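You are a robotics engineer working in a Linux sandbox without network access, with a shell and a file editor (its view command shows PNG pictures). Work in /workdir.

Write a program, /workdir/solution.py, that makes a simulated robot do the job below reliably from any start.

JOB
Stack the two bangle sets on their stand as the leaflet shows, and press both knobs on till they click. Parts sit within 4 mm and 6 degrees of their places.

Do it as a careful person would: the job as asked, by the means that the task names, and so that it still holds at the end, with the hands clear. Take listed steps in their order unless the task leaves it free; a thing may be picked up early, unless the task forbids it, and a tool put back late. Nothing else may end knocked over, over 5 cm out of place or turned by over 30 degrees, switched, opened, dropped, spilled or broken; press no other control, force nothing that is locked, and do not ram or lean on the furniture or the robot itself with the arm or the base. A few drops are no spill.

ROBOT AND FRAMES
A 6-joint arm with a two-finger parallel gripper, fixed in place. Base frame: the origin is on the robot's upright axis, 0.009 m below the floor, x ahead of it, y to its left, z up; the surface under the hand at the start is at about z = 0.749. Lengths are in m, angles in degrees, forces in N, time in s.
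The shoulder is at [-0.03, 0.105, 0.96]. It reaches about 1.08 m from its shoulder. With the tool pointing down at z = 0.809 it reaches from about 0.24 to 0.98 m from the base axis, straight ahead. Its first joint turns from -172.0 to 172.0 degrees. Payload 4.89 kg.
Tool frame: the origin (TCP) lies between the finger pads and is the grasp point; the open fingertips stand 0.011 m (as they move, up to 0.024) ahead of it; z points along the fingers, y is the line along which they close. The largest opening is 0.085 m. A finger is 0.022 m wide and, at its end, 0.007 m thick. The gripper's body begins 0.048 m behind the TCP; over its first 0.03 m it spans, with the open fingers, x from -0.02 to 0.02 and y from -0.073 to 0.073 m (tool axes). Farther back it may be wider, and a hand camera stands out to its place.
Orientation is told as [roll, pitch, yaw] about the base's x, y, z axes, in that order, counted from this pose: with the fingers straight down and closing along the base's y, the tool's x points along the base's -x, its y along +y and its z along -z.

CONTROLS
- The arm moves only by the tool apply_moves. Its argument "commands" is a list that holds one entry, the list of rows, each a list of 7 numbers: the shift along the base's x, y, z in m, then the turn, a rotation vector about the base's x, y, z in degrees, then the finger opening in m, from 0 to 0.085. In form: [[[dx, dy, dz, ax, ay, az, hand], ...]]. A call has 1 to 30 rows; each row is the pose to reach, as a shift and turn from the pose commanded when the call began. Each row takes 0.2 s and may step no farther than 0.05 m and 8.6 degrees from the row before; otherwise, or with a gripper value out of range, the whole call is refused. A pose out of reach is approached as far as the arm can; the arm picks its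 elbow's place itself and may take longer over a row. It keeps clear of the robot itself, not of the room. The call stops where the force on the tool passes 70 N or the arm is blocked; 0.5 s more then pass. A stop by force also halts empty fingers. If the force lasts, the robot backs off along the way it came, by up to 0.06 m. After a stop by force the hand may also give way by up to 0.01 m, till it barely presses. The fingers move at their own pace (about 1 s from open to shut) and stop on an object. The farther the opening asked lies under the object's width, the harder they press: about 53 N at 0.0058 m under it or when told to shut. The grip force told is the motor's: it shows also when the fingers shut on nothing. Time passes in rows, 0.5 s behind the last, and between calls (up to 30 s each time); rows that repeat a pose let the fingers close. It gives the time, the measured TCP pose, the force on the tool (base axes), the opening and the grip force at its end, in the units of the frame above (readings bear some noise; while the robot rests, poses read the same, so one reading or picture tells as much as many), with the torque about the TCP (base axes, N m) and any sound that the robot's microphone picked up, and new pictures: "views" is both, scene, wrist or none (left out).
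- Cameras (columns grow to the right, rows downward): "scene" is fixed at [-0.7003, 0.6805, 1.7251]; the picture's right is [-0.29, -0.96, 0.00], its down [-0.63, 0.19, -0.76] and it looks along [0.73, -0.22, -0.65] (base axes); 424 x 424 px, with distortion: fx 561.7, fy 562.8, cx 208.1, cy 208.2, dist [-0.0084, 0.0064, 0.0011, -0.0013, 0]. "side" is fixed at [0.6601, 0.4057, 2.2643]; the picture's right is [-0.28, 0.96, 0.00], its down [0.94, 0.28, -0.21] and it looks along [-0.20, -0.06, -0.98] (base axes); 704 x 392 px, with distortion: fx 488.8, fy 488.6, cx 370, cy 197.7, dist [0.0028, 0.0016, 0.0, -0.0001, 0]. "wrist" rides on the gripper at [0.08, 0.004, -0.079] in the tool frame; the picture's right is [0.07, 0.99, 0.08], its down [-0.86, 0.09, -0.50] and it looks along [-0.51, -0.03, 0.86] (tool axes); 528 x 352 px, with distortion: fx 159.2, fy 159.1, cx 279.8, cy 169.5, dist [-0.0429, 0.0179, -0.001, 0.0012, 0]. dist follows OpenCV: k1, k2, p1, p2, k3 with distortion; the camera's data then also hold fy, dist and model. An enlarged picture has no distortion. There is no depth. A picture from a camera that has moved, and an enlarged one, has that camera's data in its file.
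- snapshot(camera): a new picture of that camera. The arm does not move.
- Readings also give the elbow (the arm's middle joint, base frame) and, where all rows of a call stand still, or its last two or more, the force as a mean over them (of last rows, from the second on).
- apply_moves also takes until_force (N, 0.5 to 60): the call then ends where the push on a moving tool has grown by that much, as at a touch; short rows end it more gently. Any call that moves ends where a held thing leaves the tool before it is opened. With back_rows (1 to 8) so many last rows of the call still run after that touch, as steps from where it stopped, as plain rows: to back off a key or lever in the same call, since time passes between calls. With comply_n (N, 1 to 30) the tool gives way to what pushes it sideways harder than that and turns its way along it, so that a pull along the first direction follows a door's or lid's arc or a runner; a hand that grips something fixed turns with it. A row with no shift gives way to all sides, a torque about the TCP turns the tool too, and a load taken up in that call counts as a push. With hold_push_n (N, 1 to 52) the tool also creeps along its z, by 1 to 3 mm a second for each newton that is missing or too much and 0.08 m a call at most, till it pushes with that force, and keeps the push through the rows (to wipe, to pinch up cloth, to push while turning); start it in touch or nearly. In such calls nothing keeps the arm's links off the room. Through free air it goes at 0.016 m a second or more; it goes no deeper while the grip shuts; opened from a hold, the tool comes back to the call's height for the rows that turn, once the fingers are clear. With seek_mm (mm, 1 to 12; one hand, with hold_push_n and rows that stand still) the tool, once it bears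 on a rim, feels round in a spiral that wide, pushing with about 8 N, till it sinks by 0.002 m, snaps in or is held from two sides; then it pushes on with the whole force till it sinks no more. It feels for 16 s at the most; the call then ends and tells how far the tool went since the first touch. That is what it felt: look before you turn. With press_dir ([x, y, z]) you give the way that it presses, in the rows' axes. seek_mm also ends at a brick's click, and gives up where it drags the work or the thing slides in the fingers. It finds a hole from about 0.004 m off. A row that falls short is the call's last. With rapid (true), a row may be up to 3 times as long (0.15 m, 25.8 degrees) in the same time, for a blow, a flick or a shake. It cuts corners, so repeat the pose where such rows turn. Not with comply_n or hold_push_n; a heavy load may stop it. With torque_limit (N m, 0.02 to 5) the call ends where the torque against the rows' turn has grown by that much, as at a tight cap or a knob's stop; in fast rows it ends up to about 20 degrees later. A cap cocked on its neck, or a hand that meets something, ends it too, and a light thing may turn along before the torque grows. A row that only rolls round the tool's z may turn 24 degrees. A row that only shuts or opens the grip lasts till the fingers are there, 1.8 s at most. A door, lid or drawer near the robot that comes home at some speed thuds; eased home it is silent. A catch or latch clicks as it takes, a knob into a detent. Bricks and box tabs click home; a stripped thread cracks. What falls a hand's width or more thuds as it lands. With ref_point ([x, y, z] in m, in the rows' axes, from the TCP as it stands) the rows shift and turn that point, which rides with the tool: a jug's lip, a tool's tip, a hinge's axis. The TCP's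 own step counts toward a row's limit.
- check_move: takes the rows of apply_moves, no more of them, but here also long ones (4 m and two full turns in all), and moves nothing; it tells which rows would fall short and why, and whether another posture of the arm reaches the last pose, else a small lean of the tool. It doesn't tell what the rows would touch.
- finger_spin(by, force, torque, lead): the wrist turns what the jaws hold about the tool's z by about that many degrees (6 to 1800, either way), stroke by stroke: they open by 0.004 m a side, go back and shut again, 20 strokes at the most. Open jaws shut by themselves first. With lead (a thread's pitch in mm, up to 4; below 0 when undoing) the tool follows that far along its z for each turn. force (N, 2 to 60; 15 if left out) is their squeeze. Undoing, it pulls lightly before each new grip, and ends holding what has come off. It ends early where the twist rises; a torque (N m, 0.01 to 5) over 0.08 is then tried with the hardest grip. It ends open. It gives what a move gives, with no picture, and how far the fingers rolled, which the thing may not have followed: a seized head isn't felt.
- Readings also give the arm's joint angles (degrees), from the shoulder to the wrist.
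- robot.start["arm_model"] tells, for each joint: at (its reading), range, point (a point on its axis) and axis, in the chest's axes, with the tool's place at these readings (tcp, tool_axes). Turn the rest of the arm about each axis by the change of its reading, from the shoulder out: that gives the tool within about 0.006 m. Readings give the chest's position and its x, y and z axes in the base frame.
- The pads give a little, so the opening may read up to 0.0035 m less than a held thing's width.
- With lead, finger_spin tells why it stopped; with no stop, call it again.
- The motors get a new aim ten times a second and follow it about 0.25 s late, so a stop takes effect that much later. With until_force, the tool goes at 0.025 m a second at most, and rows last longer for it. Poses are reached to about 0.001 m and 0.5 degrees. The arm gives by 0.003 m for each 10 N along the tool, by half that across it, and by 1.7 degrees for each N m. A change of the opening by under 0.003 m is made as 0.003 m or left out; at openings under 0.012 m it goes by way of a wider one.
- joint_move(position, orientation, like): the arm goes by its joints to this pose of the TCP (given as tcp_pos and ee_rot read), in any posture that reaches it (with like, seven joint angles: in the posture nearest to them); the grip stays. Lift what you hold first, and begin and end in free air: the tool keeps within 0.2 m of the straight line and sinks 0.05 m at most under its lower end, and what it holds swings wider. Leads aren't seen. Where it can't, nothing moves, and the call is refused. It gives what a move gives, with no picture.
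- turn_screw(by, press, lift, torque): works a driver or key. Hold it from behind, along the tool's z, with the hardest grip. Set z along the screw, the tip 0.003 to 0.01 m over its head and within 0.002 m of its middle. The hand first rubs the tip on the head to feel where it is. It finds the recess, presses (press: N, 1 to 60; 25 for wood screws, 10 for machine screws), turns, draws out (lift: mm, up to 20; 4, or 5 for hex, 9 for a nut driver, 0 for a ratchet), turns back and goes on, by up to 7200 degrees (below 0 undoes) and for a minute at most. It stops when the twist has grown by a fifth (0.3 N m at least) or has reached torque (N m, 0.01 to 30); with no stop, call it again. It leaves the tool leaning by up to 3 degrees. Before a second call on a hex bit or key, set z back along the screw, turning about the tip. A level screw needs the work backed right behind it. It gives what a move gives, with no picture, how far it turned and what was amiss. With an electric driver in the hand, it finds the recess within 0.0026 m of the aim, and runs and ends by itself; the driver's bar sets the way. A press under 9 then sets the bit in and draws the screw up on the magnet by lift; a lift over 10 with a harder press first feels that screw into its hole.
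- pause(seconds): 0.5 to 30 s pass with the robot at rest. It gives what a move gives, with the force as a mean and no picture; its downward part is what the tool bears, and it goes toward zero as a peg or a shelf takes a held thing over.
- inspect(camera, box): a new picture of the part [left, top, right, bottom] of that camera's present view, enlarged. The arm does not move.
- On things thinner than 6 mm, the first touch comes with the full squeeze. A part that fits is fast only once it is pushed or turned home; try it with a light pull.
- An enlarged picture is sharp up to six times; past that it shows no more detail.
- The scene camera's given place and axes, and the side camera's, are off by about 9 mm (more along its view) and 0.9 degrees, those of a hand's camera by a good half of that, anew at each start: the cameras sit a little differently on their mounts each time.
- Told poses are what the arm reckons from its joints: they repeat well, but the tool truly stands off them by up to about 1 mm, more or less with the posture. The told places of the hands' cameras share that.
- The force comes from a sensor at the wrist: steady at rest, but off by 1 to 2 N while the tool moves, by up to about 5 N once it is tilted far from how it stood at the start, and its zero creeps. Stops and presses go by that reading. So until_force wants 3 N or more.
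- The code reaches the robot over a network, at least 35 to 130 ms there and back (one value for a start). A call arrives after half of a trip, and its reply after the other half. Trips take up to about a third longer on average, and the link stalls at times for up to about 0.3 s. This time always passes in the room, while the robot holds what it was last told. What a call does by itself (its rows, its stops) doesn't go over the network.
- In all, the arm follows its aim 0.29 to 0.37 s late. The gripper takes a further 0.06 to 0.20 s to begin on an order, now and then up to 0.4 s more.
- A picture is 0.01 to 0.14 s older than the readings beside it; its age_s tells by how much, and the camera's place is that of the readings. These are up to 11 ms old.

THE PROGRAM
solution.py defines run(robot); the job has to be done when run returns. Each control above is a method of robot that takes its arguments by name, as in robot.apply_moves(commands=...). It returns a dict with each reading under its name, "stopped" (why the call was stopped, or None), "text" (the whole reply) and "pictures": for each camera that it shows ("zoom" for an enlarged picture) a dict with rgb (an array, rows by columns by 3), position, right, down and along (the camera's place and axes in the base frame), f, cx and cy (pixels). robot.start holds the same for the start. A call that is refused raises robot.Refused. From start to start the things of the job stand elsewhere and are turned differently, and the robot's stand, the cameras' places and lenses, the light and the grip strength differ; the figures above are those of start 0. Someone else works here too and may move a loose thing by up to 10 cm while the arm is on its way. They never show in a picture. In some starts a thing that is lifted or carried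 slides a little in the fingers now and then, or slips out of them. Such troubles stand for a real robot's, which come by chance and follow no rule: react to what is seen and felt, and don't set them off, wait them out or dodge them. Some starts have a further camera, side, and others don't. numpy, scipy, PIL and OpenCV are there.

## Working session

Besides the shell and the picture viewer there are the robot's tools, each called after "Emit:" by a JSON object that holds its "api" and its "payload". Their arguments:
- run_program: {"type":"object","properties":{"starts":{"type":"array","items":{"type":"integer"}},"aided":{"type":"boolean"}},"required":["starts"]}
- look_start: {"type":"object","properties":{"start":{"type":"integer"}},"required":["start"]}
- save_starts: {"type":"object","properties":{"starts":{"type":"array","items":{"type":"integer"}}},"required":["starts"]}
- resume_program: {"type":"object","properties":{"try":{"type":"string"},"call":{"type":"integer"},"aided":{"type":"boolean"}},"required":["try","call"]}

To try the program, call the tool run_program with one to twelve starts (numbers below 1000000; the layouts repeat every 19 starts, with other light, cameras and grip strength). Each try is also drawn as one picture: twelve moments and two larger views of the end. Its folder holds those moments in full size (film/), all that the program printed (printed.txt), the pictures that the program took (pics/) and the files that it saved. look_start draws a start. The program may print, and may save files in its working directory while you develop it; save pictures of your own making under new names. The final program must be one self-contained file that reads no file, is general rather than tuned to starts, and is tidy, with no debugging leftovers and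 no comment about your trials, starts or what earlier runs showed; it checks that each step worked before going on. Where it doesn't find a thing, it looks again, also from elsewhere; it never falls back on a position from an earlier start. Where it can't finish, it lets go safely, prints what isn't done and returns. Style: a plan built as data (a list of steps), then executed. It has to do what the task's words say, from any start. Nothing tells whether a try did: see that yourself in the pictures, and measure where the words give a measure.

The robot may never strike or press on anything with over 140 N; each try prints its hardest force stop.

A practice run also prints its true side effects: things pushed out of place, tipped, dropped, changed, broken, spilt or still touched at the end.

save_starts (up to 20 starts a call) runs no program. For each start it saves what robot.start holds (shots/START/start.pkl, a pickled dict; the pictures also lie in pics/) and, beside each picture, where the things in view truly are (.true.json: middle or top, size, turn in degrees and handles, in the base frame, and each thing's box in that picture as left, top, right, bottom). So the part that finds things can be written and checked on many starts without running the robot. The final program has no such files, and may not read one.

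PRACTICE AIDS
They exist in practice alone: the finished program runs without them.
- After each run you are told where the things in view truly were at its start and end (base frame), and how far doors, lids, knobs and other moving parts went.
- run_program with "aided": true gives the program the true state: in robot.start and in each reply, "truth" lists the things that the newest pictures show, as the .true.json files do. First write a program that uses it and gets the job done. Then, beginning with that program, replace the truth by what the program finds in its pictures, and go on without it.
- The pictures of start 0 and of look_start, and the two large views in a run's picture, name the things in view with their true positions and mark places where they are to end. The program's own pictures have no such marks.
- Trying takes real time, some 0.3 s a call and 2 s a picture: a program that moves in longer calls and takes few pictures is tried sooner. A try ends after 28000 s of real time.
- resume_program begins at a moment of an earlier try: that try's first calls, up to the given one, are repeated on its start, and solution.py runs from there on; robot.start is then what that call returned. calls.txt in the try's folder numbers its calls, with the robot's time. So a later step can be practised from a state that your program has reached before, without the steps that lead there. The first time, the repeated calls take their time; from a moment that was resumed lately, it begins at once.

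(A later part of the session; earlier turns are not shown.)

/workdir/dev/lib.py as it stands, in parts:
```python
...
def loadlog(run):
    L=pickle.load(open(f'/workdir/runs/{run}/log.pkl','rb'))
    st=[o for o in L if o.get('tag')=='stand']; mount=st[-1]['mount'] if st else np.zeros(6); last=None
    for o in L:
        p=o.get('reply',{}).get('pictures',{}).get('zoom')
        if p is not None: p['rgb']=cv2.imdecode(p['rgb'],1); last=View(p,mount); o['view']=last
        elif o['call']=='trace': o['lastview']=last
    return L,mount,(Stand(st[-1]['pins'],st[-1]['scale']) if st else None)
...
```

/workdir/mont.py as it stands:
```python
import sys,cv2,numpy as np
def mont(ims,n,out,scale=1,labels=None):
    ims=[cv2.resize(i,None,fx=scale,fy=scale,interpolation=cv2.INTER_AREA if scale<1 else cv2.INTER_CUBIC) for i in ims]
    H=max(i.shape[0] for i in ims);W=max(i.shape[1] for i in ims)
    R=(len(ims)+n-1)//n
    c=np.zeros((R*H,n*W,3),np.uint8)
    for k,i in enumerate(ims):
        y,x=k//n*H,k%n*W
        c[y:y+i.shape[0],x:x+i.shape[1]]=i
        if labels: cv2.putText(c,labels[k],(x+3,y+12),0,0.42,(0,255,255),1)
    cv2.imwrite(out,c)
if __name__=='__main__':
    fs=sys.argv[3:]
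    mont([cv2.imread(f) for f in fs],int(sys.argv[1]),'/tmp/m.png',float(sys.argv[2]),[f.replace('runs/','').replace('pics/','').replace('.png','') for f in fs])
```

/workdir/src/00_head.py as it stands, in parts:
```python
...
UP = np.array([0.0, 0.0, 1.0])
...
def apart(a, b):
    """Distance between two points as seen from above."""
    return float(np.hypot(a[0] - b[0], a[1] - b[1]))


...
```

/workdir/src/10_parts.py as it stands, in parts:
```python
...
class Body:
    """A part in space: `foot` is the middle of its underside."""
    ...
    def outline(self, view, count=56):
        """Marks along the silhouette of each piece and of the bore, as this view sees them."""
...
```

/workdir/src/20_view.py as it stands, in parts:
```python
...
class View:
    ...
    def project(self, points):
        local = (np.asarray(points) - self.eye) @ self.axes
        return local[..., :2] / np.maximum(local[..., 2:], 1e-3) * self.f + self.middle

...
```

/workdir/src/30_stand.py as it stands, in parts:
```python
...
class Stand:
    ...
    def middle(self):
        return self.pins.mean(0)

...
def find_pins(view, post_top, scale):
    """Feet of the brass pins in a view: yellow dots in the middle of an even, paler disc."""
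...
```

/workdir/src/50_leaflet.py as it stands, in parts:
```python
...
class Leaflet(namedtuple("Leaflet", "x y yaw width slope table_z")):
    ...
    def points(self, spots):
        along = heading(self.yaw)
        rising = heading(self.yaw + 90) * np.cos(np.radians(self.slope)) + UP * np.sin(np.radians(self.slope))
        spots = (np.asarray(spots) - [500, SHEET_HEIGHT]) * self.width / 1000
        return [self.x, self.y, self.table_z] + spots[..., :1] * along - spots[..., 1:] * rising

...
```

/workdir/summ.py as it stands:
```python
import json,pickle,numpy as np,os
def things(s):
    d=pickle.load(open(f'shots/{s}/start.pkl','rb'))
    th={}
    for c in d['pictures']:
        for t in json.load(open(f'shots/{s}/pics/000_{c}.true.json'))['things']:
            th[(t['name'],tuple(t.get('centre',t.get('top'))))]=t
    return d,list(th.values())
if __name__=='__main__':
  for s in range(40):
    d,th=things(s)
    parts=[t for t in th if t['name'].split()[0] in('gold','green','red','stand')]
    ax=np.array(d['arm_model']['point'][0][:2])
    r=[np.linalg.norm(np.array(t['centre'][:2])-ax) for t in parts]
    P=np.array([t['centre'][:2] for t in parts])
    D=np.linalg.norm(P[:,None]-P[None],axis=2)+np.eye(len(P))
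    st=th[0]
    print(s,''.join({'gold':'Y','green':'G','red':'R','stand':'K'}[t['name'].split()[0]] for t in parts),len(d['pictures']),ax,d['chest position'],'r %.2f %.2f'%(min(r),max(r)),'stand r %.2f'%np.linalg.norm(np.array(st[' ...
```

Emit:
{"api": "run_program", "payload": {"starts": [54,57,58,59,60,61,62,63]}}

```text
start 54: the program ran to its end; ended at 516 s after 315 calls; force stops 0; side effects: none; picture: runs/023_start54/film.png
truly, at the start (base frame, m): bangle stand middle [0.38, 0.413, 0.798], turned -147.0 degrees; gold bangle middle [0.15, 0.75, 0.749], turned 178.0 degrees; gold bangle middle [0.203, 0.451, 0.749], turned -101.0 degrees; green bangle middle [0.911, 0.242, 0.748], turned 86.0 degrees; green bangle middle [0.466, 0.172, 0.748], turned -60.0 degrees; red bangle middle [0.63, 0.481, 0.748], turned -63.0 degrees; red bangle middle [0.55, 0.529, 0.748], turned -72.0 degrees; green bangle middle [0.354, 0.592, 0.748], turned -53.0 degrees; green bangle middle [0.751, 0.1, 0.748], turned 13.0 degrees; gold bangle middle [0.158, 0.616, 0.749], turned 113.0 degrees; gold bangle middle [0.563, 0.319, 0.749], turned -74.0 degrees; stand knob middle [0.413, 0.892, 0.759], turned -111.0 degrees; stand knob middle [0.812, 0.328, 0.759], turned -107.0 degrees
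truly, at the end (base frame, m): bangle stand middle [0.38, 0.413, 0.798], turned -147.0 degrees; gold bangle middle [0.428, 0.445, 0.831], turned -178.0 degrees; gold bangle middle [0.331, 0.381, 0.774], turned -103.0 degrees; green bangle middle [0.428, 0.445, 0.816], turned 86.0 degrees; green bangle middle [0.429, 0.445, 0.789], turned -47.0 degrees; red bangle middle [0.428, 0.444, 0.803], turned -66.0 degrees; red bangle middle [0.332, 0.383, 0.803], turned -71.0 degrees; green bangle middle [0.332, 0.383, 0.789], turned -56.0 degrees; green bangle middle [0.332, 0.382, 0.816], turned 17.0 degrees; gold bangle middle [0.332, 0.383, 0.831], turned 112.0 degrees; gold bangle middle [0.429, 0.444, 0.774], turned -68.0 degrees; stand knob middle [0.428, 0.444, 0.863], turned -115.0 degrees; stand knob middle [0.332, 0.382, 0.863], turned -103.0 degrees
put a green bangle on post 1 as layer 4: stopped in row 9: the held thing left the tool; the commanded pose is now the measured one
Done: gold, green, red, green, gold and both knobs.

start 57: the program ran to its end; ended at 500 s after 306 calls; force stops 0; side effects: none; picture: runs/023_start57/film.png
truly, at the start (base frame, m): bangle stand middle [0.246, 0.369, 0.801], turned 37.0 degrees; gold bangle middle [0.542, 0.351, 0.756], turned 38.0 degrees; gold bangle middle [0.483, 0.437, 0.756], turned -144.0 degrees; green bangle middle [0.345, 0.286, 0.755], turned 171.0 degrees; green bangle middle [0.101, 0.474, 0.755], turned -167.0 degrees; red bangle middle [0.616, 0.121, 0.755], turned -89.0 degrees; red bangle middle [0.1, 0.639, 0.755], turned -9.0 degrees; green bangle middle [0.281, 0.533, 0.755], turned 161.0 degrees; green bangle middle [0.588, -0.064, 0.755], turned 167.0 degrees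; gold bangle middle [0.322, 0.101, 0.756], turned 44.0 degrees; gold bangle middle [0.511, 0.156, 0.756], turned 169.0 degrees; stand knob middle [0.423, 0.352, 0.765], turned -146.0 degrees; stand knob middle [0.828, 0.129, 0.765], turned -180.0 degrees; leaflet middle [0.673, 0.591, 0.878], turned -55.0 degrees; blue bangle middle [0.688, 0.237, 0.755], turned 116.0 degrees; purple bangle middle [0.338, 0.661, 0.755], turned 142.0 degrees
truly, at the end (base frame, m): bangle stand middle [0.246, 0.369, 0.801], turned 37.0 degrees; gold bangle middle [0.203, 0.338, 0.831], turned 43.0 degrees; gold bangle middle [0.204, 0.338, 0.779], turned -140.0 degrees; green bangle middle [0.204, 0.337, 0.793], turned 170.0 degrees; green bangle middle [0.288, 0.401, 0.793], turned -172.0 degrees; red bangle middle [0.288, 0.401, 0.805], turned -85.0 degrees; red bangle middle [0.204, 0.338, 0.805], turned -8.0 degrees; green bangle middle [0.205, 0.337, 0.818], turned 157.0 degrees; green bangle middle [0.288, 0.401, 0.818], turned 173.0 degrees; gold bangle middle [0.287, 0.4, 0.779], turned 39.0 degrees; gold bangle middle [0.288, 0.401, 0.831], turned 175.0 degrees; stand knob middle [0.204, 0.337, 0.861], turned -149.0 degrees; stand knob middle [0.288, 0.401, 0.861], turned -176.0 degrees
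put a green bangle on post 2 as layer 2: the part was not gripped
Done: gold, green, red, green, gold and both knobs.

start 58: the program ran to its end; ended at 562 s after 332 calls; force stops 0; side effects: none; picture: runs/023_start58/film.png
truly, at the start (base frame, m): bangle stand middle [0.49, 0.378, 0.8], turned 25.0 degrees; gold bangle middle [0.298, 0.532, 0.756], turned 61.0 degrees; gold bangle middle [0.473, 0.55, 0.756], turned 163.0 degrees; green bangle middle [0.216, 0.461, 0.754], turned 42.0 degrees; green bangle middle [0.432, 0.184, 0.754], turned 140.0 degrees; red bangle middle [0.356, 0.453, 0.754], turned -21.0 degrees; red bangle middle [0.335, 0.211, 0.754], turned -91.0 degrees; green bangle middle [0.282, 0.784, 0.754], turned 177.0 degrees; green bangle middle [0.222, 0.621, 0.754], turned 38.0 degrees; gold bangle middle [0.721, 0.235, 0.756], turned 114.0 degrees; gold bangle middle [0.6, 0.24, 0.756], turned 108.0 degrees; stand knob middle [0.433, 0.622, 0.765], turned -128.0 degrees; stand knob middle [0.529, 0.018, 0.765], turned 73.0 degrees; purple bangle middle [0.379, 0.756, 0.754], turned 109.0 degrees; leaflet middle [0.692, 0.607, 0.873], turned -48.0 degrees
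truly, at the end (base frame, m): bangle stand middle [0.49, 0.378, 0.8], turned 25.0 degrees; gold bangle middle [0.537, 0.399, 0.83], turned 65.0 degrees; gold bangle middle [0.539, 0.4, 0.778], turned 159.0 degrees; green bangle middle [0.443, 0.356, 0.792], turned 40.0 degrees; green bangle middle [0.536, 0.4, 0.792], turned 140.0 degrees; red bangle middle [0.537, 0.401, 0.804], turned -17.0 degrees; red bangle middle [0.443, 0.356, 0.804], turned -90.0 degrees; green bangle middle [0.442, 0.355, 0.816], turned -179.0 degrees; green bangle middle [0.537, 0.4, 0.816], turned 44.0 degrees; gold bangle middle [0.443, 0.356, 0.83], turned 113.0 degrees; gold bangle middle [0.443, 0.356, 0.778], turned 101.0 degrees; stand knob middle [0.537, 0.4, 0.859], turned -129.0 degrees; stand knob middle [0.443, 0.356, 0.859], turned 74.0 degrees; blue bangle middle [0.664, 0.403, 0.754], turned 103.0 degrees
put a gold bangle on post 1 as layer 1: stopped in row 5: the held thing left the tool; the commanded pose is now the measured one
put a gold bangle on post 1 as layer 1: the part was no longer in its place
Done: gold, green, red, green, gold and both knobs.

start 59: the program ran to its end; ended at 513 s after 311 calls; force stops 0; side effects: none; picture: runs/023_start59/film.png
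truly, at the start (base frame, m): bangle stand middle [0.371, 0.416, 0.803], turned -36.0 degrees; gold bangle middle [0.432, 0.553, 0.754], turned -68.0 degrees; gold bangle middle [0.478, 0.222, 0.754], turned 77.0 degrees; green bangle middle [0.528, 0.506, 0.753], turned -152.0 degrees; green bangle middle [0.176, 0.753, 0.753], turned 5.0 degrees; red bangle middle [0.093, 0.655, 0.753], turned 111.0 degrees; red bangle middle [0.322, 0.304, 0.753], turned 177.0 degrees; green bangle middle [0.345, 0.196, 0.753], turned -113.0 degrees; green bangle middle [0.295, 0.577, 0.753], turned 132.0 degrees; gold bangle middle [0.692, 0.117, 0.754], turned -88.0 degrees; gold bangle middle [0.015, 0.428, 0.754], turned 85.0 degrees; stand knob middle [0.166, 0.442, 0.764], turned -50.0 degrees; stand knob middle [0.531, 0.332, 0.764], turned -135.0 degrees; purple bangle middle [0.351, 0.726, 0.753], turned 108.0 degrees
truly, at the end (base frame, m): bangle stand middle [0.372, 0.417, 0.803], turned -36.0 degrees; gold bangle middle [0.325, 0.45, 0.779], turned -66.0 degrees; gold bangle middle [0.418, 0.383, 0.779], turned 77.0 degrees; green bangle middle [0.418, 0.383, 0.794], turned -156.0 degrees; green bangle middle [0.418, 0.383, 0.821], turned 6.0 degrees; red bangle middle [0.418, 0.383, 0.808], turned 114.0 degrees; red bangle middle [0.326, 0.451, 0.808], turned 172.0 degrees; green bangle middle [0.325, 0.451, 0.821], turned -110.0 degrees; green bangle middle [0.325, 0.45, 0.794], turned 128.0 degrees; gold bangle middle [0.418, 0.383, 0.837], turned -84.0 degrees; gold bangle middle [0.325, 0.45, 0.837], turned 82.0 degrees; stand knob middle [0.418, 0.383, 0.869], turned -47.0 degrees; stand knob middle [0.325, 0.451, 0.869], turned -131.0 degrees; blue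 bangle middle [0.649, 0.408, 0.753], turned 180.0 degrees
put a green bangle on post 1 as layer 2: the part was not gripped
Done: gold, green, red, green, gold and both knobs.

start 60: the program ran to its end; ended at 470 s after 297 calls; force stops 0; side effects: none; picture: runs/023_start60/film.png
truly, at the start (base frame, m): bangle stand middle [0.514, -0.275, 0.803], turned -20.0 degrees; gold bangle middle [0.639, -0.096, 0.755], turned -124.0 degrees; gold bangle middle [0.749, -0.082, 0.755], turned -67.0 degrees; green bangle middle [0.451, -0.081, 0.753], turned -142.0 degrees; green bangle middle [0.509, 0.136, 0.753], turned -175.0 degrees; red bangle middle [0.441, -0.647, 0.753], turned -170.0 degrees; red bangle middle [0.936, 0.037, 0.753], turned -152.0 degrees; green bangle middle [0.744, -0.382, 0.753], turned -14.0 degrees; green bangle middle [0.761, 0.101, 0.753], turned -140.0 degrees; gold bangle middle [0.499, -0.46, 0.755], turned -83.0 degrees; gold bangle middle [0.6, -0.584, 0.755], turned 114.0 degrees; stand knob middle [0.65, 0.258, 0.764], turned 6.0 degrees; stand knob middle [0.727, -0.573, 0.764], turned -40.0 degrees; purple bangle middle [0.812, 0.024, 0.753], turned 88.0 degrees
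truly, at the end (base frame, m): bangle stand middle [0.514, -0.276, 0.803], turned -20.0 degrees; gold bangle middle [0.568, -0.294, 0.779], turned -125.0 degrees; gold bangle middle [0.461, -0.257, 0.836], turned -68.0 degrees; green bangle middle [0.461, -0.256, 0.794], turned -140.0 degrees; green bangle middle [0.461, -0.257, 0.821], turned -174.0 degrees; red bangle middle [0.462, -0.257, 0.807], turned -169.0 degrees; red bangle middle [0.568, -0.295, 0.807], turned 171.0 degrees; green bangle middle [0.567, -0.295, 0.794], turned -19.0 degrees; green bangle middle [0.568, -0.294, 0.821], turned -141.0 degrees; gold bangle middle [0.461, -0.257, 0.779], turned -82.0 degrees; gold bangle middle [0.567, -0.295, 0.836], turned 118.0 degrees; stand knob middle [0.568, -0.295, 0.867], turned 11.0 degrees; stand knob middle [0.461, -0.256, 0.867], turned -39.0 degrees
Done: gold, green, red, green, gold and both knobs.

start 61: the program ran to its end; ended at 550 s after 337 calls; force stops 0; side effects: none; picture: runs/023_start61/film.png
truly, at the start (base frame, m): bangle stand middle [0.29, 0.556, 0.798], turned 29.0 degrees; gold bangle middle [0.019, 0.573, 0.752], turned 4.0 degrees; gold bangle middle [0.591, 0.152, 0.752], turned -121.0 degrees; green bangle middle [0.091, 0.672, 0.751], turned 149.0 degrees; green bangle middle [0.363, 0.187, 0.751], turned -175.0 degrees; red bangle middle [0.259, 0.284, 0.751], turned -19.0 degrees; red bangle middle [0.461, 0.356, 0.751], turned -127.0 degrees; green bangle middle [-0.08, 0.657, 0.751], turned 114.0 degrees; green bangle middle [0.174, 0.613, 0.751], turned 136.0 degrees; gold bangle middle [0.066, 0.451, 0.752], turned -49.0 degrees; gold bangle middle [0.489, 0.496, 0.752], turned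 -40.0 degrees; stand knob middle [0.077, 0.843, 0.762], turned -115.0 degrees; stand knob middle [0.689, 0.273, 0.762], turned 155.0 degrees; blue bangle middle [0.535, 0.422, 0.751], turned 122.0 degrees
truly, at the end (base frame, m): bangle stand middle [0.29, 0.556, 0.798], turned 29.0 degrees; gold bangle middle [0.338, 0.582, 0.83], turned 6.0 degrees; gold bangle middle [0.242, 0.529, 0.83], turned -126.0 degrees; green bangle middle [0.242, 0.531, 0.79], turned 149.0 degrees; green bangle middle [0.337, 0.582, 0.815], turned -172.0 degrees; red bangle middle [0.241, 0.53, 0.803], turned -24.0 degrees; red bangle middle [0.337, 0.583, 0.803], turned -131.0 degrees; green bangle middle [0.242, 0.53, 0.815], turned 111.0 degrees; green bangle middle [0.337, 0.582, 0.79], turned 131.0 degrees; gold bangle middle [0.242, 0.529, 0.776], turned -57.0 degrees; gold bangle middle [0.337, 0.583, 0.776], turned -34.0 degrees; stand knob middle [0.337, 0.582, 0.86], turned -113.0 degrees; stand knob middle [0.242, 0.53, 0.86], turned 150.0 degrees; purple bangle middle [0.183, 0.739, 0.751], turned 115.0 degrees; leaflet middle [0.449, 0.799, 0.887], turned -42.0 degrees
find and measure the stand: the views of the stand disagree
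Done: gold, green, red, green, gold and both knobs.

start 62: the program ran to its end; ended at 488 s after 295 calls; force stops 0; side effects: none; picture: runs/023_start62/film.png
truly, at the start (base frame, m): bangle stand middle [0.396, 0.486, 0.8], turned -23.0 degrees; gold bangle middle [0.237, 0.602, 0.753], turned -108.0 degrees; gold bangle middle [0.45, 0.279, 0.753], turned -79.0 degrees; green bangle middle [0.36, 0.699, 0.752], turned 48.0 degrees; green bangle middle [0.146, 0.461, 0.752], turned -115.0 degrees; red bangle middle [0.034, 0.585, 0.752], turned 91.0 degrees; red bangle middle [0.529, 0.37, 0.752], turned -132.0 degrees; green bangle middle [0.487, 0.637, 0.752], turned -131.0 degrees; green bangle middle [0.323, 0.393, 0.752], turned 68.0 degrees; gold bangle middle [0.764, 0.357, 0.753], turned 92.0 degrees; gold bangle middle [0.686, 0.259, 0.753], turned -163.0 degrees; stand knob middle [0.097, 0.898, 0.763], turned 97.0 degrees; stand knob middle [0.633, 0.347, 0.763], turned -35.0 degrees; purple bangle middle [0.226, 0.749, 0.752], turned 157.0 degrees
truly, at the end (base frame, m): bangle stand middle [0.396, 0.486, 0.8], turned -23.0 degrees; gold bangle middle [0.346, 0.509, 0.777], turned -112.0 degrees; gold bangle middle [0.447, 0.464, 0.777], turned -82.0 degrees; green bangle middle [0.345, 0.509, 0.818], turned 50.0 degrees; green bangle middle [0.447, 0.465, 0.818], turned -110.0 degrees; red bangle middle [0.447, 0.465, 0.805], turned 89.0 degrees; red bangle middle [0.346, 0.508, 0.805], turned -130.0 degrees; green bangle middle [0.447, 0.464, 0.792], turned -130.0 degrees; green bangle middle [0.347, 0.508, 0.792], turned 66.0 degrees; gold bangle middle [0.447, 0.464, 0.832], turned 92.0 degrees; gold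 bangle middle [0.346, 0.508, 0.832], turned -167.0 degrees; stand knob middle [0.447, 0.465, 0.863], turned 95.0 degrees; stand knob middle [0.346, 0.508, 0.863], turned -36.0 degrees; blue bangle middle [0.669, 0.523, 0.752], turned 149.0 degrees
Done: gold, green, red, green, gold and both knobs.

start 63: the program ran to its end; ended at 469 s after 301 calls; force stops 0; side effects: none; picture: runs/023_start63/film.png
truly, at the start (base frame, m): bangle stand middle [0.57, 0.351, 0.795], turned -60.0 degrees; gold bangle middle [0.387, 0.496, 0.747], turned 126.0 degrees; gold bangle middle [0.722, 0.046, 0.747], turned -14.0 degrees; green bangle middle [0.641, 0.464, 0.746], turned 119.0 degrees; green bangle middle [0.33, 0.701, 0.746], turned -139.0 degrees; red bangle middle [0.733, 0.292, 0.746], turned -55.0 degrees; red bangle middle [0.488, 0.256, 0.746], turned 93.0 degrees; green bangle middle [0.612, 0.733, 0.746], turned 72.0 degrees; green bangle middle [0.787, 0.124, 0.746], turned -168.0 degrees; gold bangle middle [0.495, 0.573, 0.747], turned 15.0 degrees; gold bangle middle [0.312, 0.585, 0.747], turned -83.0 degrees; stand knob middle [0.224, 0.457, 0.757], turned -9.0 degrees; stand knob middle [0.657, 0.138, 0.757], turned 157.0 degrees
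truly, at the end (base frame, m): bangle stand middle [0.57, 0.351, 0.795], turned -60.0 degrees; gold bangle middle [0.542, 0.4, 0.772], turned 130.0 degrees; gold bangle middle [0.542, 0.399, 0.828], turned -9.0 degrees; green bangle middle [0.542, 0.399, 0.786], turned 119.0 degrees; green bangle middle [0.598, 0.302, 0.813], turned 119.0 degrees; red bangle middle [0.598, 0.302, 0.8], turned -51.0 degrees; red bangle middle [0.541, 0.4, 0.8], turned 96.0 degrees; green bangle middle [0.542, 0.4, 0.813], turned 74.0 degrees; green bangle middle [0.598, 0.302, 0.786], turned -110.0 degrees; gold bangle middle [0.598, 0.302, 0.772], turned 9.0 degrees; gold bangle middle [0.598, 0.303, 0.828], turned -91.0 degrees; stand knob middle [0.598, 0.302, 0.859], turned -6.0 degrees; stand knob middle [0.542, 0.4, 0.859], turned 154.0 degrees; spray bottle middle [0.508, 0.041, 0.874], turned 173.0 degrees; blue bangle middle [0.844, 0.267, 0.746], turned -180.0 degrees; leaflet middle [0.853, 0.531, 0.862], turned -54.0 degrees
Done: gold, green, red, green, gold and both knobs.
```

```bash
cd /workdir && grep -h " cal \| stand " runs/023_start*/trace.txt | cut -c1-200; grep -A12 -B3 '!!' runs/023_start58/trace.txt | cut -c1-200;  grep -A8 -B3 '!!' runs/023_start54/trace.txt | grep -v press| head -20 | cut -c1-200
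```

```text
[44] cal errors=[0.0002 0.0004 0.0001 0.0001 0.0001 0.0001 0.0003 0.0002 0.0002]
[44] stand pins=[[0.331  0.3824 0.8444] [0.427  0.4447 0.8444]] scale=1.0408 z=0.7404 mount=[-0.001  -0.0002  0.0051 -0.0067 -0.0057 -0.0027] parts=blgogogogogrgrgrgrknknpurere
[42] cal errors=[0.     0.0002 0.0002 0.0001 0.0003 0.0002 0.0001 0.0001]
[42] stand pins=[[0.2042 0.3374 0.8431] [0.2878 0.4005 0.8431]] scale=0.9521 z=0.7479 mount=[-0.0036 -0.0015  0.0065 -0.0058 -0.0014  0.0052] parts=blgogogogogrgrgrgrknknpurere
[44] cal errors=[0.0002 0.0002 0.0001 0.0001 0.0001 0.0002 0.0001 0.0002 0.0002]
[44] stand pins=[[0.5369 0.3999 0.8421] [0.4427 0.3558 0.8421]] scale=0.9454 z=0.7476 mount=[-0.0027  0.0017  0.0084  0.0006  0.0029  0.0055] parts=blgogogogogrgrgrgrknknpurere
[44] cal errors=[0.0001 0.0001 0.0001 0.0001 0.0001 0.0001 0.     0.0001 0.0001]
[44] stand pins=[[0.3252 0.4504 0.8502] [0.4177 0.3824 0.8502]] scale=1.0439 z=0.7458 mount=[ 0.0012  0.003   0.0067 -0.0089 -0.0041 -0.0106] parts=blgogogogogrgrgrgrknknpurere
[44] cal errors=[0.0001 0.0002 0.0002 0.0001 0.0001 0.0004 0.0001 0.0024 0.0001]
[44] stand pins=[[ 0.4612 -0.2563  0.8487] [ 0.5676 -0.2946  0.8487]] scale=1.0277 z=0.746 mount=[-0.0036 -0.0036  0.0026 -0.0015 -0.0031 -0.0039] parts=blgogogogogrgrgrgrknknpurere
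[44] cal errors=[0.0001 0.0002 0.0001 0.0002 0.0001 0.0014 0.0001 0.0002 0.0013]
[44] TROUBLE step=find and measure the stand why=the views of the stand disagree
[94] cal errors=[0.0001 0.0001 0.0001 0.0002 0.0001 0.0016 0.0002 0.0002 0.0008]
[94] stand pins=[[0.337  0.5825 0.8419] [0.2422 0.5305 0.8419]] scale=0.9833 z=0.7436 mount=[ 0.003  -0.0003 -0.0003  0.001   0.0031  0.0057] parts=blgogogogogrgrgrgrknknpurere
[44] cal errors=[0.0001 0.0002 0.0002 0.0001 0.0001 0.0001 0.0001 0.0002 0.0001]
[44] stand pins=[[0.3459 0.5076 0.8439] [0.4468 0.4641 0.8439]] scale=0.9993 z=0.7439 mount=[-0.0046 -0.0009  0.0054  0.0051 -0.0003 -0.0016] parts=blgogogogogrgrgrgrknknpurere
[44] cal errors=[0.0002 0.0003 0.     0.0002 0.0002 0.0001 0.0004 0.0002 0.0002]
[44] stand pins=[[0.5413 0.3991 0.8407] [0.5972 0.3011 0.8407]] scale=1.0252 z=0.7381 mount=[ 0.0069  0.0044 -0.0031  0.008  -0.0023 -0.0004] parts=blgogogogogrgrgrgrknknpurere
[58] icon hue=-71.779045 depth=0.5999315
[58] choose cost=0.1441 lean=0
[65] choose cost=0.0979 lean=-0.0
[66] !! t=108.3 stopped in row 5: the held thing left the tool; the commanded pose is now the measured one heard=None op=0.0165 p=[0.496, 0.5235, 0.8867] []
[66] TROUBLE step=put a gold bangle on post 1 as layer 1 why=stopped in row 5: the held thing left the tool; the commanded pose is now the measured one
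[75] fallen kind=gold score=0.89163154 most=0.9482 foot=[0.4986 0.5445 0.0001] tilt=1.1816
[75] choose cost=0.0117 lean=0
[79] TROUBLE step=put a gold bangle on post 1 as layer 1 why=the part was no longer in its place
[86] fallen kind=gold score=0.8880711 most=0.9483 foot=[0.4479 0.4907 0.    ] tilt=0.4692
[86] choose cost=0.0174 lean=0
[95] choose cost=3.1143 lean=-0.3
[97] pin d=[[0.0001 0.     0.    ]]
[97] hold hold=[0.0007 0.     0.0233 0.3   ] dx=0.0004 y=0.0002 size=0.9962 matched=1.0
[102] down short=0.0002
[105] sits tint=[ 0.1432 -0.796 ]
[105] choose cost=0.0179 lean=0
--
[299] press force=14 short=0.0018 clicks=False
[300] press force=25 short=0.0018 clicks=False
[301] press force=40 short=0.0018 clicks=False
[302] !! t=506.7 stopped in row 21: the force on the tool changed by as much as was asked; the commanded pose now lies on the row's line, as far along as the tool got heard=snap op=0.0 p=[0.537, 0.4, 
[302] press force=58 short=0.0006 clicks=True
[303] choose cost=0.123 lean=0
[312] choose cost=0.0114 lean=-0.0
[314] pin d=[[0.     0.0001 0.    ]]
[314] hold hold=[-0.0003  0.      0.0347  0.    ] dx=-0.0002 y=0.0 size=0.9956 matched=1.0
[319] down short=0.0005
[322] sits tint=[ 0.2165 -0.0252]
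[322] choose cost=0.0002 lean=0.0
[326] press force=6 short=0.0018 clicks=False
[327] press force=14 short=0.0018 clicks=False
[328] press force=25 short=0.0018 clicks=False
[329] press force=40 short=0.0016 clicks=False
[330] !! t=557.9 stopped in row 19: the force on the tool changed by as much as was asked; the commanded pose now lies on the row's line, as far along as the tool got heard=snap op=0.0 p=[0.4421, 0.35
[330] press force=58 short=0.0006 clicks=True
[170] sits tint=[ 0.8677 -0.4257]
[170] choose cost=0.0006 lean=0
[179] choose cost=3.0257 lean=0.2
[180] !! t=284.5 stopped in row 9: the held thing left the tool; the commanded pose is now the measured one heard=thud op=0.0 p=[0.6861, 0.2071, 0.9287] []
[180] TROUBLE step=put a green bangle on post 1 as layer 4 why=stopped in row 9: the held thing left the tool; the commanded pose is now the measured one
[188] fallen kind=green score=0.78816086 most=0.9606 foot=[0.7263 0.1483 0.0015] tilt=0.8498
[188] choose cost=0.016 lean=0
[197] choose cost=3.0371 lean=-0.2
[199] pin d=[[ 0.0003 -0.0001  0.    ]]
[199] hold hold=[-0.0003  0.      0.0218  0.2   ] dx=0.0001 y=-0.0001 size=1.0043 matched=1.0
[204] down short=0.0005
[207] sits tint=[-0.7334 -0.1742]
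--
[282] sits tint=[ 0.2468 -0.1909]
[282] choose cost=0.0001 lean=0.0
[289] !! t=472.2 stopped in row 7: the force on the tool changed by as much as was asked; the commanded pose now lies on the row's line, as far along as the tool got heard=snap op=0.0 p=[0.3307, 0.382
[290] choose cost=4.2978 lean=-12
[299] choose cost=4.2081 lean=-11.9
[301] pin d=[[0. 0. 0.]]
[301] hold hold=[ 0.0056  0.      0.0379 11.9   ] dx=0.0 y=0.0001 size=0.9914 matched=0.9429
```

```bash
cd /workdir && cat src/30_stand.py src/55_clutter.py src/60_arm.py
```

```text
# ---------------------------------------------------------------- the stand

def signed_gap(beyond):
    """Distance to a solid (below 0 inside), from how far points lie beyond each of its faces."""
    return np.linalg.norm(np.maximum(beyond, 0), axis=-1) + np.minimum(beyond.max(-1), 0)


def gap_to_cylinders(points, tops, radius):
    """Distance from each point to the nearest of some upright cylinders, given by their tops."""
    offset = points[:, None] - np.reshape(tops, (-1, 3))
    beside = np.linalg.norm(offset[..., :2], axis=2) - radius
    return signed_gap(np.dstack([beside, offset[..., 2]])).min(1, initial=1.0)


@dataclass(eq=False)
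class Stand:
    """The stand, placed by the feet of the pins on its posts, and the parts that it bears."""
    pins: np.ndarray
    scale: float
    stacks: tuple = field(default_factory=lambda: ([], []))

    @property
    def middle(self):
        return self.pins.mean(0)

    @property
    def yaw(self):
        return bearing(self.pins[1] - self.pins[0])

    @property
    def table_z(self):
        return self.middle[2] - POST_TOP * self.scale

    @property
    def plate_z(self):
        return self.table_z + PLATE_TOP * self.scale

    def pin_top(self, post):
        return self.pins[post] + UP * SHAPES["pin"].height * self.scale

    def seat(self, kind, post, layer):
        """The part as it is to sit on this post, over so many parts."""
        below = sum(SHAPES[other].height for other in self.stacks[post][:layer]) * self.scale
        z = self.pins[post][2] if kind == "knob" else self.plate_z + below
        return Body(kind, at_height(self.pins[post], z), self.scale)

    def gap(self, points, spared=None):
        """Distance from each point to the stand, leaving out the post `spared`."""
        offset = points - at_height(self.middle, self.plate_z)
        local = np.abs(offset @ np.array([heading(self.yaw), heading(self.yaw + 90)]).T)
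        gaps = [signed_gap(np.c_[local - np.multiply(PLATE_HALF, self.scale), offset[:, 2]])]
        for post in {0, 1} - {spared}:
            seats = [self.seat(kind, post, layer) for layer, kind in enumerate(self.stacks[post])]
            for tops, radius in ((self.pins[post], POST_RADIUS), (self.pin_top(post), 0.004),
                                 ([seat.top for seat in seats], PART_RADIUS)):
                gaps.append(gap_to_cylinders(points, tops, radius * self.scale))
        return np.min(gaps, 0)

    def hides(self, eye, points):
        """Which of these points the stand hides from the eye."""
        sight_lines = points + np.linspace(0.005, 0.15, 19)[:, None, None] * unit(eye - points)
        return (self.gap(sight_lines.reshape(-1, 3)) < 0).reshape(19, -1).any(0)


def find_pins(view, post_top, scale):
    """Feet of the brass pins in a view: yellow dots in the middle of an even, paler disc."""
    cell = 0.001 * scale
    grid, pixels = view.top_down(post_top + 0.005 * scale, cell)
    tones = sample(view.tones, pixels)
    dot, disc = ring_mean(tones, 0, 3.5), ring_mean(tones, 10, 16)
    uneven = np.sqrt(np.maximum(ring_mean(tones ** 2, 10, 16) - disc ** 2, 0)) @ [0.5, 2, 2]
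    score = (disc[..., 2] - dot[..., 2] - uneven) * (uneven < 0.3) * view.shows(pixels, 8)

    def pin(xy):
        return Body("pin", at_height(xy, post_top), scale)

    return [pin(fit_outline([view], pin, grid[index][:2], [0.0012, 0.0012])[0]).foot
            for index in peaks(score, 30, 0.1)[:4]]


def post_pair(points, scale, slack):
    """Two of these points that stand a post spacing apart (within `slack`), or None."""
    for a, b in combinations(points, 2):
        if abs(apart(a, b) / (POST_SPACING * scale) - 1) < slack:
            return np.array([a, b])
    return None


def like_order(pair, known):
    """The pair of points, ordered so that it runs the same way as the known pair."""
    return pair if np.dot(pair[1] - pair[0], known[1] - known[0]) > 0 else pair[::-1]


def solve_mount(sightings, mount, middles):
    """Adjust `mount` so that all sightings (view, two pixels) agree on the pins' middles.

    Returns those middles and each sighting's remaining error.
    """
    expected = np.array([0.005, 0.005, 0.012, 0.009, 0.009, 0.009])

    def unpack(x):
        mount[:] = x[:6]
        return np.c_[x[6:10].reshape(2, 2), [x[10], x[10]]]

    def errors(x):
        pins = unpack(x)
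        return np.array([(view.project(pins) - pixels).ravel() / view.f
                         * np.linalg.norm(pins.mean(0) - view.eye) for view, pixels in sightings])

    def residuals(x):
        return np.r_[errors(x).ravel() / 0.0002, 0.5 * x[:6] / expected]

    first = np.r_[mount, middles[:, :2].ravel(), middles[0, 2]]
    best = least_squares(residuals, first, x_scale=0.001, loss="soft_l1").x
    return unpack(best), np.abs(errors(best)).max(1)


# ---------------------------------------------------------------- other things on the table

CELL = 0.01
TALLEST_THING = 0.30


class Clutter:
    """Whatever else stands on or behind the table: the space that no view saw through."""

    def __init__(self, views, palette, stand, parts, hub):
        masks = [palette.bare_table(view) for view in views]

        def seen_through(points):
            pixels = [view.project(points) for view in views]
            return np.any([view.shows(spots) & (sample(mask, spots) > 0.5)
                           for view, mask, spots in zip(views, masks, pixels)], 0)

        span = np.arange(-1.4, 1.4, CELL)
        grid = np.stack(np.broadcast_arrays(span[:, None], span[None, :], stand.table_z), -1)
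        bare = seen_through(grid)
        table = convex_cover(largest_patch(bare))
        open_space = convex_cover(bare | (np.linalg.norm((grid - hub)[..., :2], axis=2) < 0.4))
        known = np.minimum(stand.gap(grid[table]), gap_to_cylinders(
            grid[table], [part.foot for part in parts], PART_RADIUS * stand.scale))
        covered = np.zeros_like(table)
        covered[table] = ~bare[table] & (known > 0.025)
        covered = ndimage.binary_dilation(ndimage.binary_opening(covered, np.ones((3, 3))), iterations=2)
        border = (ndimage.binary_dilation(open_space, iterations=3)
                  & ~ndimage.binary_dilation(open_space, iterations=2))
        space = grid[covered | border][:, None] + np.outer(np.arange(0, TALLEST_THING, CELL), UP)
        filled, leaflet = space[~seen_through(space)], find_leaflet(views, stand.table_z)
        if leaflet:
            sheet = leaflet.points(list(product(range(0, 1001, 25), range(0, SHEET_HEIGHT, 25))))
            filled = np.r_[filled[~leaflet.leaves_free(filled)], sheet]
        self.tree = cKDTree(filled)
        self.free_spots = grid[ndimage.binary_erosion(table, np.ones((3, 3)), 7) & bare]

    def gap(self, points):
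        return np.minimum(self.tree.query(points, distance_upper_bound=0.14)[0], 0.14) - CELL


def largest_patch(mask):
    """The mask's largest patch, without what hangs on it by a narrow neck."""
    cores, _ = ndimage.label(ndimage.binary_erosion(mask, np.ones((3, 3))))
    return ndimage.binary_dilation(cores == 1 + np.argmax(np.bincount(cores.ravel())[1:]), np.ones((3, 3)))


def convex_cover(mask):
    hull = cv2.convexHull(cv2.findNonZero(mask.astype(np.uint8)))
    return cv2.fillConvexPoly(np.zeros(mask.shape, np.uint8), hull, 1).astype(bool)


# ---------------------------------------------------------------- the arm and its camera

WIDE_OPEN = 0.085
PALM = 0.048                # the gripper's body begins this far behind the TCP
MOST_STRETCH = 0.985        # share of the arm's full length that is used
MOST_ROLL = 163
# How far the upper arm may lean back at each azimuth before it comes near the robot's body.
BACK_LEANS = {-95: -90, -88: -12, -75: 4, -52: 40, 38: 40, 58: 12, 105: 6, 125: -6, 135: -90}


def finger_reach(opening):
    """How far the fingertips stand ahead of the TCP; they swing forward as they close."""
    return np.sqrt(0.0575 ** 2 - (opening / 2 - 0.0055) ** 2) - 0.033


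@dataclass(frozen=True, eq=False)
class Pose:
    """A pose of the tool: `yaw` turns it about the vertical, `lean` about its closing line."""
    position: np.ndarray
    yaw: float
    lean: float = 0.0

    @cached_property
    def axes(self):
        return Rotation.from_euler("yz", [self.lean, self.yaw], degrees=True).as_matrix() * [-1, 1, -1]

    def shifted(self, shift):
        return Pose(self.position + shift, self.yaw, self.lean)

    def at_height(self, z):
        return Pose(at_height(self.position, z), self.yaw, self.lean)

    def is_like(self, other):
        return (apart(self.position, other.position) < 0.02
                and abs(self.yaw - other.yaw) < 25 and abs(self.lean - other.lean) < 5)

    def towards(self, other, share):
        return Pose(*(a + (b - a) * share for a, b in (
            (self.position, other.position), (self.yaw, other.yaw), (self.lean, other.lean))))


def tool_axes(reading):
    return Rotation.from_euler("xyz", reading["ee_rot"], degrees=True).as_matrix() * [-1, 1, -1]


# `cramped`: the upper arm is near the body; `folded`: the hand is near the forearm.
Posture = namedtuple("Posture", "stretch roll cramped folded joints")


class Linkage:
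    """The arm's geometry, in the elbow-up posture in which it works."""

    def __init__(self, start):
        model = start["arm_model"]
        points, across = np.array(model["point"]), np.array(model["axis"][1])
        self.hub = points[0] + start["chest position"]
        self.aside = (points - points[0]) @ across
        flat = (points - np.outer(self.aside, across))[[1, 3, 4]]
        self.upper, self.fore = np.linalg.norm(np.diff(flat, axis=0), axis=1)
        self.wrist, self.hand = np.abs(np.array(model["axis"][5:7]) @ (model["tcp"] - points[5]))
        self.barred = []        # poses that the arm has failed to reach

    def azimuth(self, point):
        return bearing(point - self.hub)

    def polar(self, azimuth, radius, z):
        return at_height(self.hub + heading(azimuth) * radius, z)

    def posture(self, pose):
        """The arm's posture in this pose."""
        _, closing, pointing = pose.axes.T
        outer = pose.position - pointing * self.hand
        swing = self.azimuth(outer) - np.degrees(np.arcsin(min(self.aside[5] / apart(outer, self.hub), 1)))
        across = heading(swing + 90)
        inner = outer + unit(np.cross(across, pointing)) * self.wrist
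        shoulder = self.hub + across * self.aside[5]
        length, line = np.linalg.norm(inner - shoulder), unit(inner - shoulder)
        ahead = (length ** 2 + self.upper ** 2 - self.fore ** 2) / (2 * length)
        elbow = shoulder + line * ahead + np.cross(line, across) * np.sqrt(max(self.upper ** 2 - ahead ** 2, 0))
        inset = across * (self.aside[3] - self.aside[5])
        roll = np.degrees(np.arctan2(np.cross(across, closing) @ pointing, across @ closing))
        unwound = swing - pose.yaw
        back_lean = np.degrees(np.arcsin(unit(shoulder - elbow) @ heading(swing)))
        return Posture(stretch=length / (self.upper + self.fore), roll=unwound + wrap(roll - unwound),
                       cramped=back_lean > np.interp(self.azimuth(outer), *zip(*BACK_LEANS.items())),
                       folded=pointing @ across < -0.7,
                       joints=[shoulder, elbow, elbow + inset, inner + inset, inner, outer])

    def reaches(self, pose):
        posture = self.posture(pose)
        return (0.2 < posture.stretch < MOST_STRETCH and abs(posture.roll) < MOST_ROLL
                and not (posture.cramped or posture.folded or any(map(pose.is_like, self.barred)))
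                and apart(posture.joints[-1], self.hub) > 0.22
                and apart(pose.position - 0.08 * pose.axes[:, 2], self.hub) > 0.275)

    def eased(self, pose):
        """The pose, as much nearer or farther as the arm's length and the robot's body demand."""
        outward = heading(self.azimuth(pose.position)) * 0.005
        for _ in range(100):
            posture = self.posture(pose)
            if posture.stretch < MOST_STRETCH and not posture.cramped:
                break
            pose = pose.shifted(outward if posture.stretch < MOST_STRETCH else -outward)
        return pose

    def balls(self, pose, opening, eye):
        """Middles and radii of balls that cover the fingers, the hand, its camera and the arm."""
        tip, half = finger_reach(opening), opening / 2
        finger = [(x, half + out, tip - back, radius) for x in (-0.007, 0.007) for out, back, radius
                  in ((0.003, 0.004, 0.005), (0.006, 0.018, 0.007), (0.012, 0.038, 0.012))]
        finger.append((0, max(half + 0.008, 0.038), -0.063, 0.023))
        hand = np.r_[finger, np.multiply(finger, [1, -1, 1, 1]), [(*eye, 0.038), (*eye * [0.6, 1, 1.3], 0.03)],
                     [(0, 0, -back, 0.043) for back in (0.09, 0.125, 0.16, 0.2)]]
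        joints = self.posture(pose).joints
        links = np.concatenate([np.linspace(a, b, 2 + int(np.linalg.norm(b - a) / 0.04))
                                for a, b in zip(joints, joints[1:])])
        return (np.r_[pose.position + hand[:, :3] @ pose.axes.T, links],
                np.r_[hand[:, 3], np.full(len(links), 0.06)])


class Arm:
    """Moves the hand and keeps the latest readings."""

    def __init__(self, robot):
        self.robot = robot
        self.linkage = Linkage(robot.start)
        self.reading = robot.start
        self.opening = WIDE_OPEN
        self.heard_click = False
        self.set_out_from = self.pose.position

    @property
    def pose(self):
        joints, (_, lean, yaw) = self.reading["joint angles"], self.reading["ee_rot"]
        unwound = joints[0] - joints[6]
        return Pose(np.array(self.reading["tcp_pos"]), unwound + wrap(yaw - unwound), lean)

    def apply(self, rows, **options):
        self.reading = self.robot.apply_moves(commands=[np.array(rows, float).tolist()], **options)
        self.heard_click |= any(sound in str(self.reading.get("heard")) for sound in ("snap", "click"))
        return self.reading["stopped"]

    def follow(self, path, stride=0.04, **options):
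        """Goes along the poses and comes to rest; returns why it stopped early, if it did."""
        here, poses = self.pose, []
        for goal in path:
            turn = np.hypot(goal.yaw - here.yaw, goal.lean - here.lean)
            count = int(np.ceil(max(np.linalg.norm(goal.position - here.position) / stride, turn / 7.8)))
            poses += [here.towards(goal, (k + 1) / count) for k in range(count)]
            here = goal
        poses += [here, here]
        origin, axes = self.pose.position, tool_axes(self.reading)
        self.set_out_from = origin
        for first in range(0, len(poses), 30):
            batch = poses[first:first + 30]
            stopped = self.apply([[*pose.position - origin,
                                   *Rotation.from_matrix(pose.axes @ axes.T).as_rotvec(degrees=True),
                                   self.opening] for pose in batch], **options)
            if "out of reach" in self.reading["text"]:
                self.linkage.barred.append(here)
                return "a pose was out of reach"
            if stopped:
                return stopped
            origin, axes = batch[-1].position, batch[-1].axes
        return None

    def move(self, *path):
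        stopped = self.follow(path)
        if stopped:
            raise Trouble(stopped)

    def settle(self, pose):
        """Goes to the pose and takes out what is left of the error."""
        for _ in range(3):
            self.move(pose)
            if np.linalg.norm(self.pose.position - pose.position) < 0.0003:
                break

    def feel(self, pose, force, stride=0.005):
        """Goes to the pose, but no farther than to a touch; returns how far it stayed over it."""
        stopped = self.follow([pose], stride, until_force=force)
        if stopped and "as much as was asked" not in stopped:
            raise Trouble(stopped)
        return self.pose.position[2] - pose.position[2]

    def seek(self, pose):
        """Feels round under a light push till the held part sinks; returns how far it stayed over the pose."""
        self.apply([[0, 0, 0, 0, 0, 0, self.opening]] * 5, hold_push_n=8, seek_mm=4, press_dir=[0, 0, -1])
        return self.pose.position[2] - pose.position[2]

    def grip(self, opening):
        self.opening = min(opening, WIDE_OPEN)
        self.apply([[0, 0, 0, 0, 0, 0, self.opening]] * 2)
        return self.reading["opening"]


class Camera:
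    """The hand camera.  All its pictures are enlargements, which have no distortion."""

    def __init__(self, arm):
        self.arm = arm
        self.lens = (arm.robot.start["pictures"].get("wrist")
                     or arm.robot.snapshot(camera="wrist")["pictures"]["wrist"])
        self.mount = np.zeros(6)
        axes = tool_axes(arm.reading)
        on_tool = {key: np.array(self.lens[key]) @ axes for key in ("right", "down", "along")}
        on_tool["position"] = (self.lens["position"] - arm.pose.position) @ axes
        self.on_tool = View({**self.lens, **on_tool}, self.mount)

    def aimed_at(self, point, yaw, lean, distance, aside=0.0):
        """The tool pose from which the camera sees this point well clear of the fingers."""
        pose = Pose(point, yaw, lean)
        return pose.shifted(-pose.axes @ (self.on_tool.eye + distance * unit(np.array([-0.2, aside, 1]))))

    def enlarge(self, across, down, half_height):
        """A view of the patch round a direction; all three are slopes off the camera's axis."""
        lens, size = self.lens, np.array(self.lens["rgb"].shape[1::-1])
        matrix = np.array([[lens["f"], 0, lens["cx"]], [0, lens.get("fy", lens["f"]), lens["cy"]], [0, 0, 1]])
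        middle = cv2.projectPoints(np.array([[across, down, 1.0]]), np.zeros(3), np.zeros(3), matrix,
                                   np.array(lens.get("dist", np.zeros(5)), float))[0].ravel()
        half = size / size[1] * min(half_height * lens["f"], size[1] / 2)
        middle = np.clip(middle, half, size - half)
        box = np.r_[middle - half, middle + half].round().astype(int).tolist()
        return View(self.arm.robot.inspect(camera="wrist", box=box)["pictures"]["zoom"], self.mount)

    def look(self, point, radius):
        on_tool = (point - self.arm.pose.position) @ tool_axes(self.arm.reading)
        x, y, depth = (on_tool - self.on_tool.eye) @ self.on_tool.axes
        return self.enlarge(x / depth, y / depth, radius / depth)

    def look_wide(self):
        """A view of all that shows above the fingertips."""
        tips = np.array([[0.011, side * WIDE_OPEN / 2, 0.012] for side in (-1, 1)])
        tips = (tips - self.on_tool.eye) @ self.on_tool.axes
        top, bottom = max(-1.05, -self.lens["cy"] / self.lens["f"]), np.min(tips[:, 1] / tips[:, 2])
        return self.enlarge(0.0, (top + bottom) / 2, (bottom - top) / 2)
```

```bash
cd /workdir/dev && cat > t35.py <<'E'
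from lib import *
ims=[]
for run,idx in (('023_start61',(5,8)),('023_start60',(7,))):
    L,m,st=loadlog(run); A=[o['view'] for o in L if 'view' in o][13:22]
    for i in idx:
        v=A[i]; P=find_pins(v,st.middle[2],st.scale)
        for q in st.pins:
            p=min(P,key=lambda p:apart(p,q)); print(run,i,(p-q).round(4))
            c=v.project(q+UP*0.005).round().astype(int); r=36; k=4
            im=cv2.resize(cv2.getRectSubPix(v.rgb[...,::-1].copy(),(2*r+1,2*r+1),tuple(map(float,c))),None,fx=k,fy=k,interpolation=cv2.INTER_CUBIC)
            for pp,col in ((p,(255,255,0)),(q,(0,0,255))):
                b=Body('pin',pp,st.scale)
                for u in (v.project(b.points(b.outline(v)))-c+r+0.5)*k: cv2.circle(im,tuple(u.astype(int)),1,col,-1)
            ims.append(im)
cv2.imwrite('/tmp/m.png',np.vstack([np.hstack(ims[0::2]),np.hstack(ims[1::2])]))
E
python3 t35.py
```

```text
023_start61 5 [-0.0001 -0.0001  0.    ]
023_start61 5 [0.001  0.0011 0.    ]
023_start61 8 [-0.0001 -0.0002  0.    ]
023_start61 8 [0.0003 0.0011 0.    ]
023_start60 7 [-0.0002 -0.0002  0.    ]
023_start60 7 [-0.0002 -0.0001  0.    ]
```

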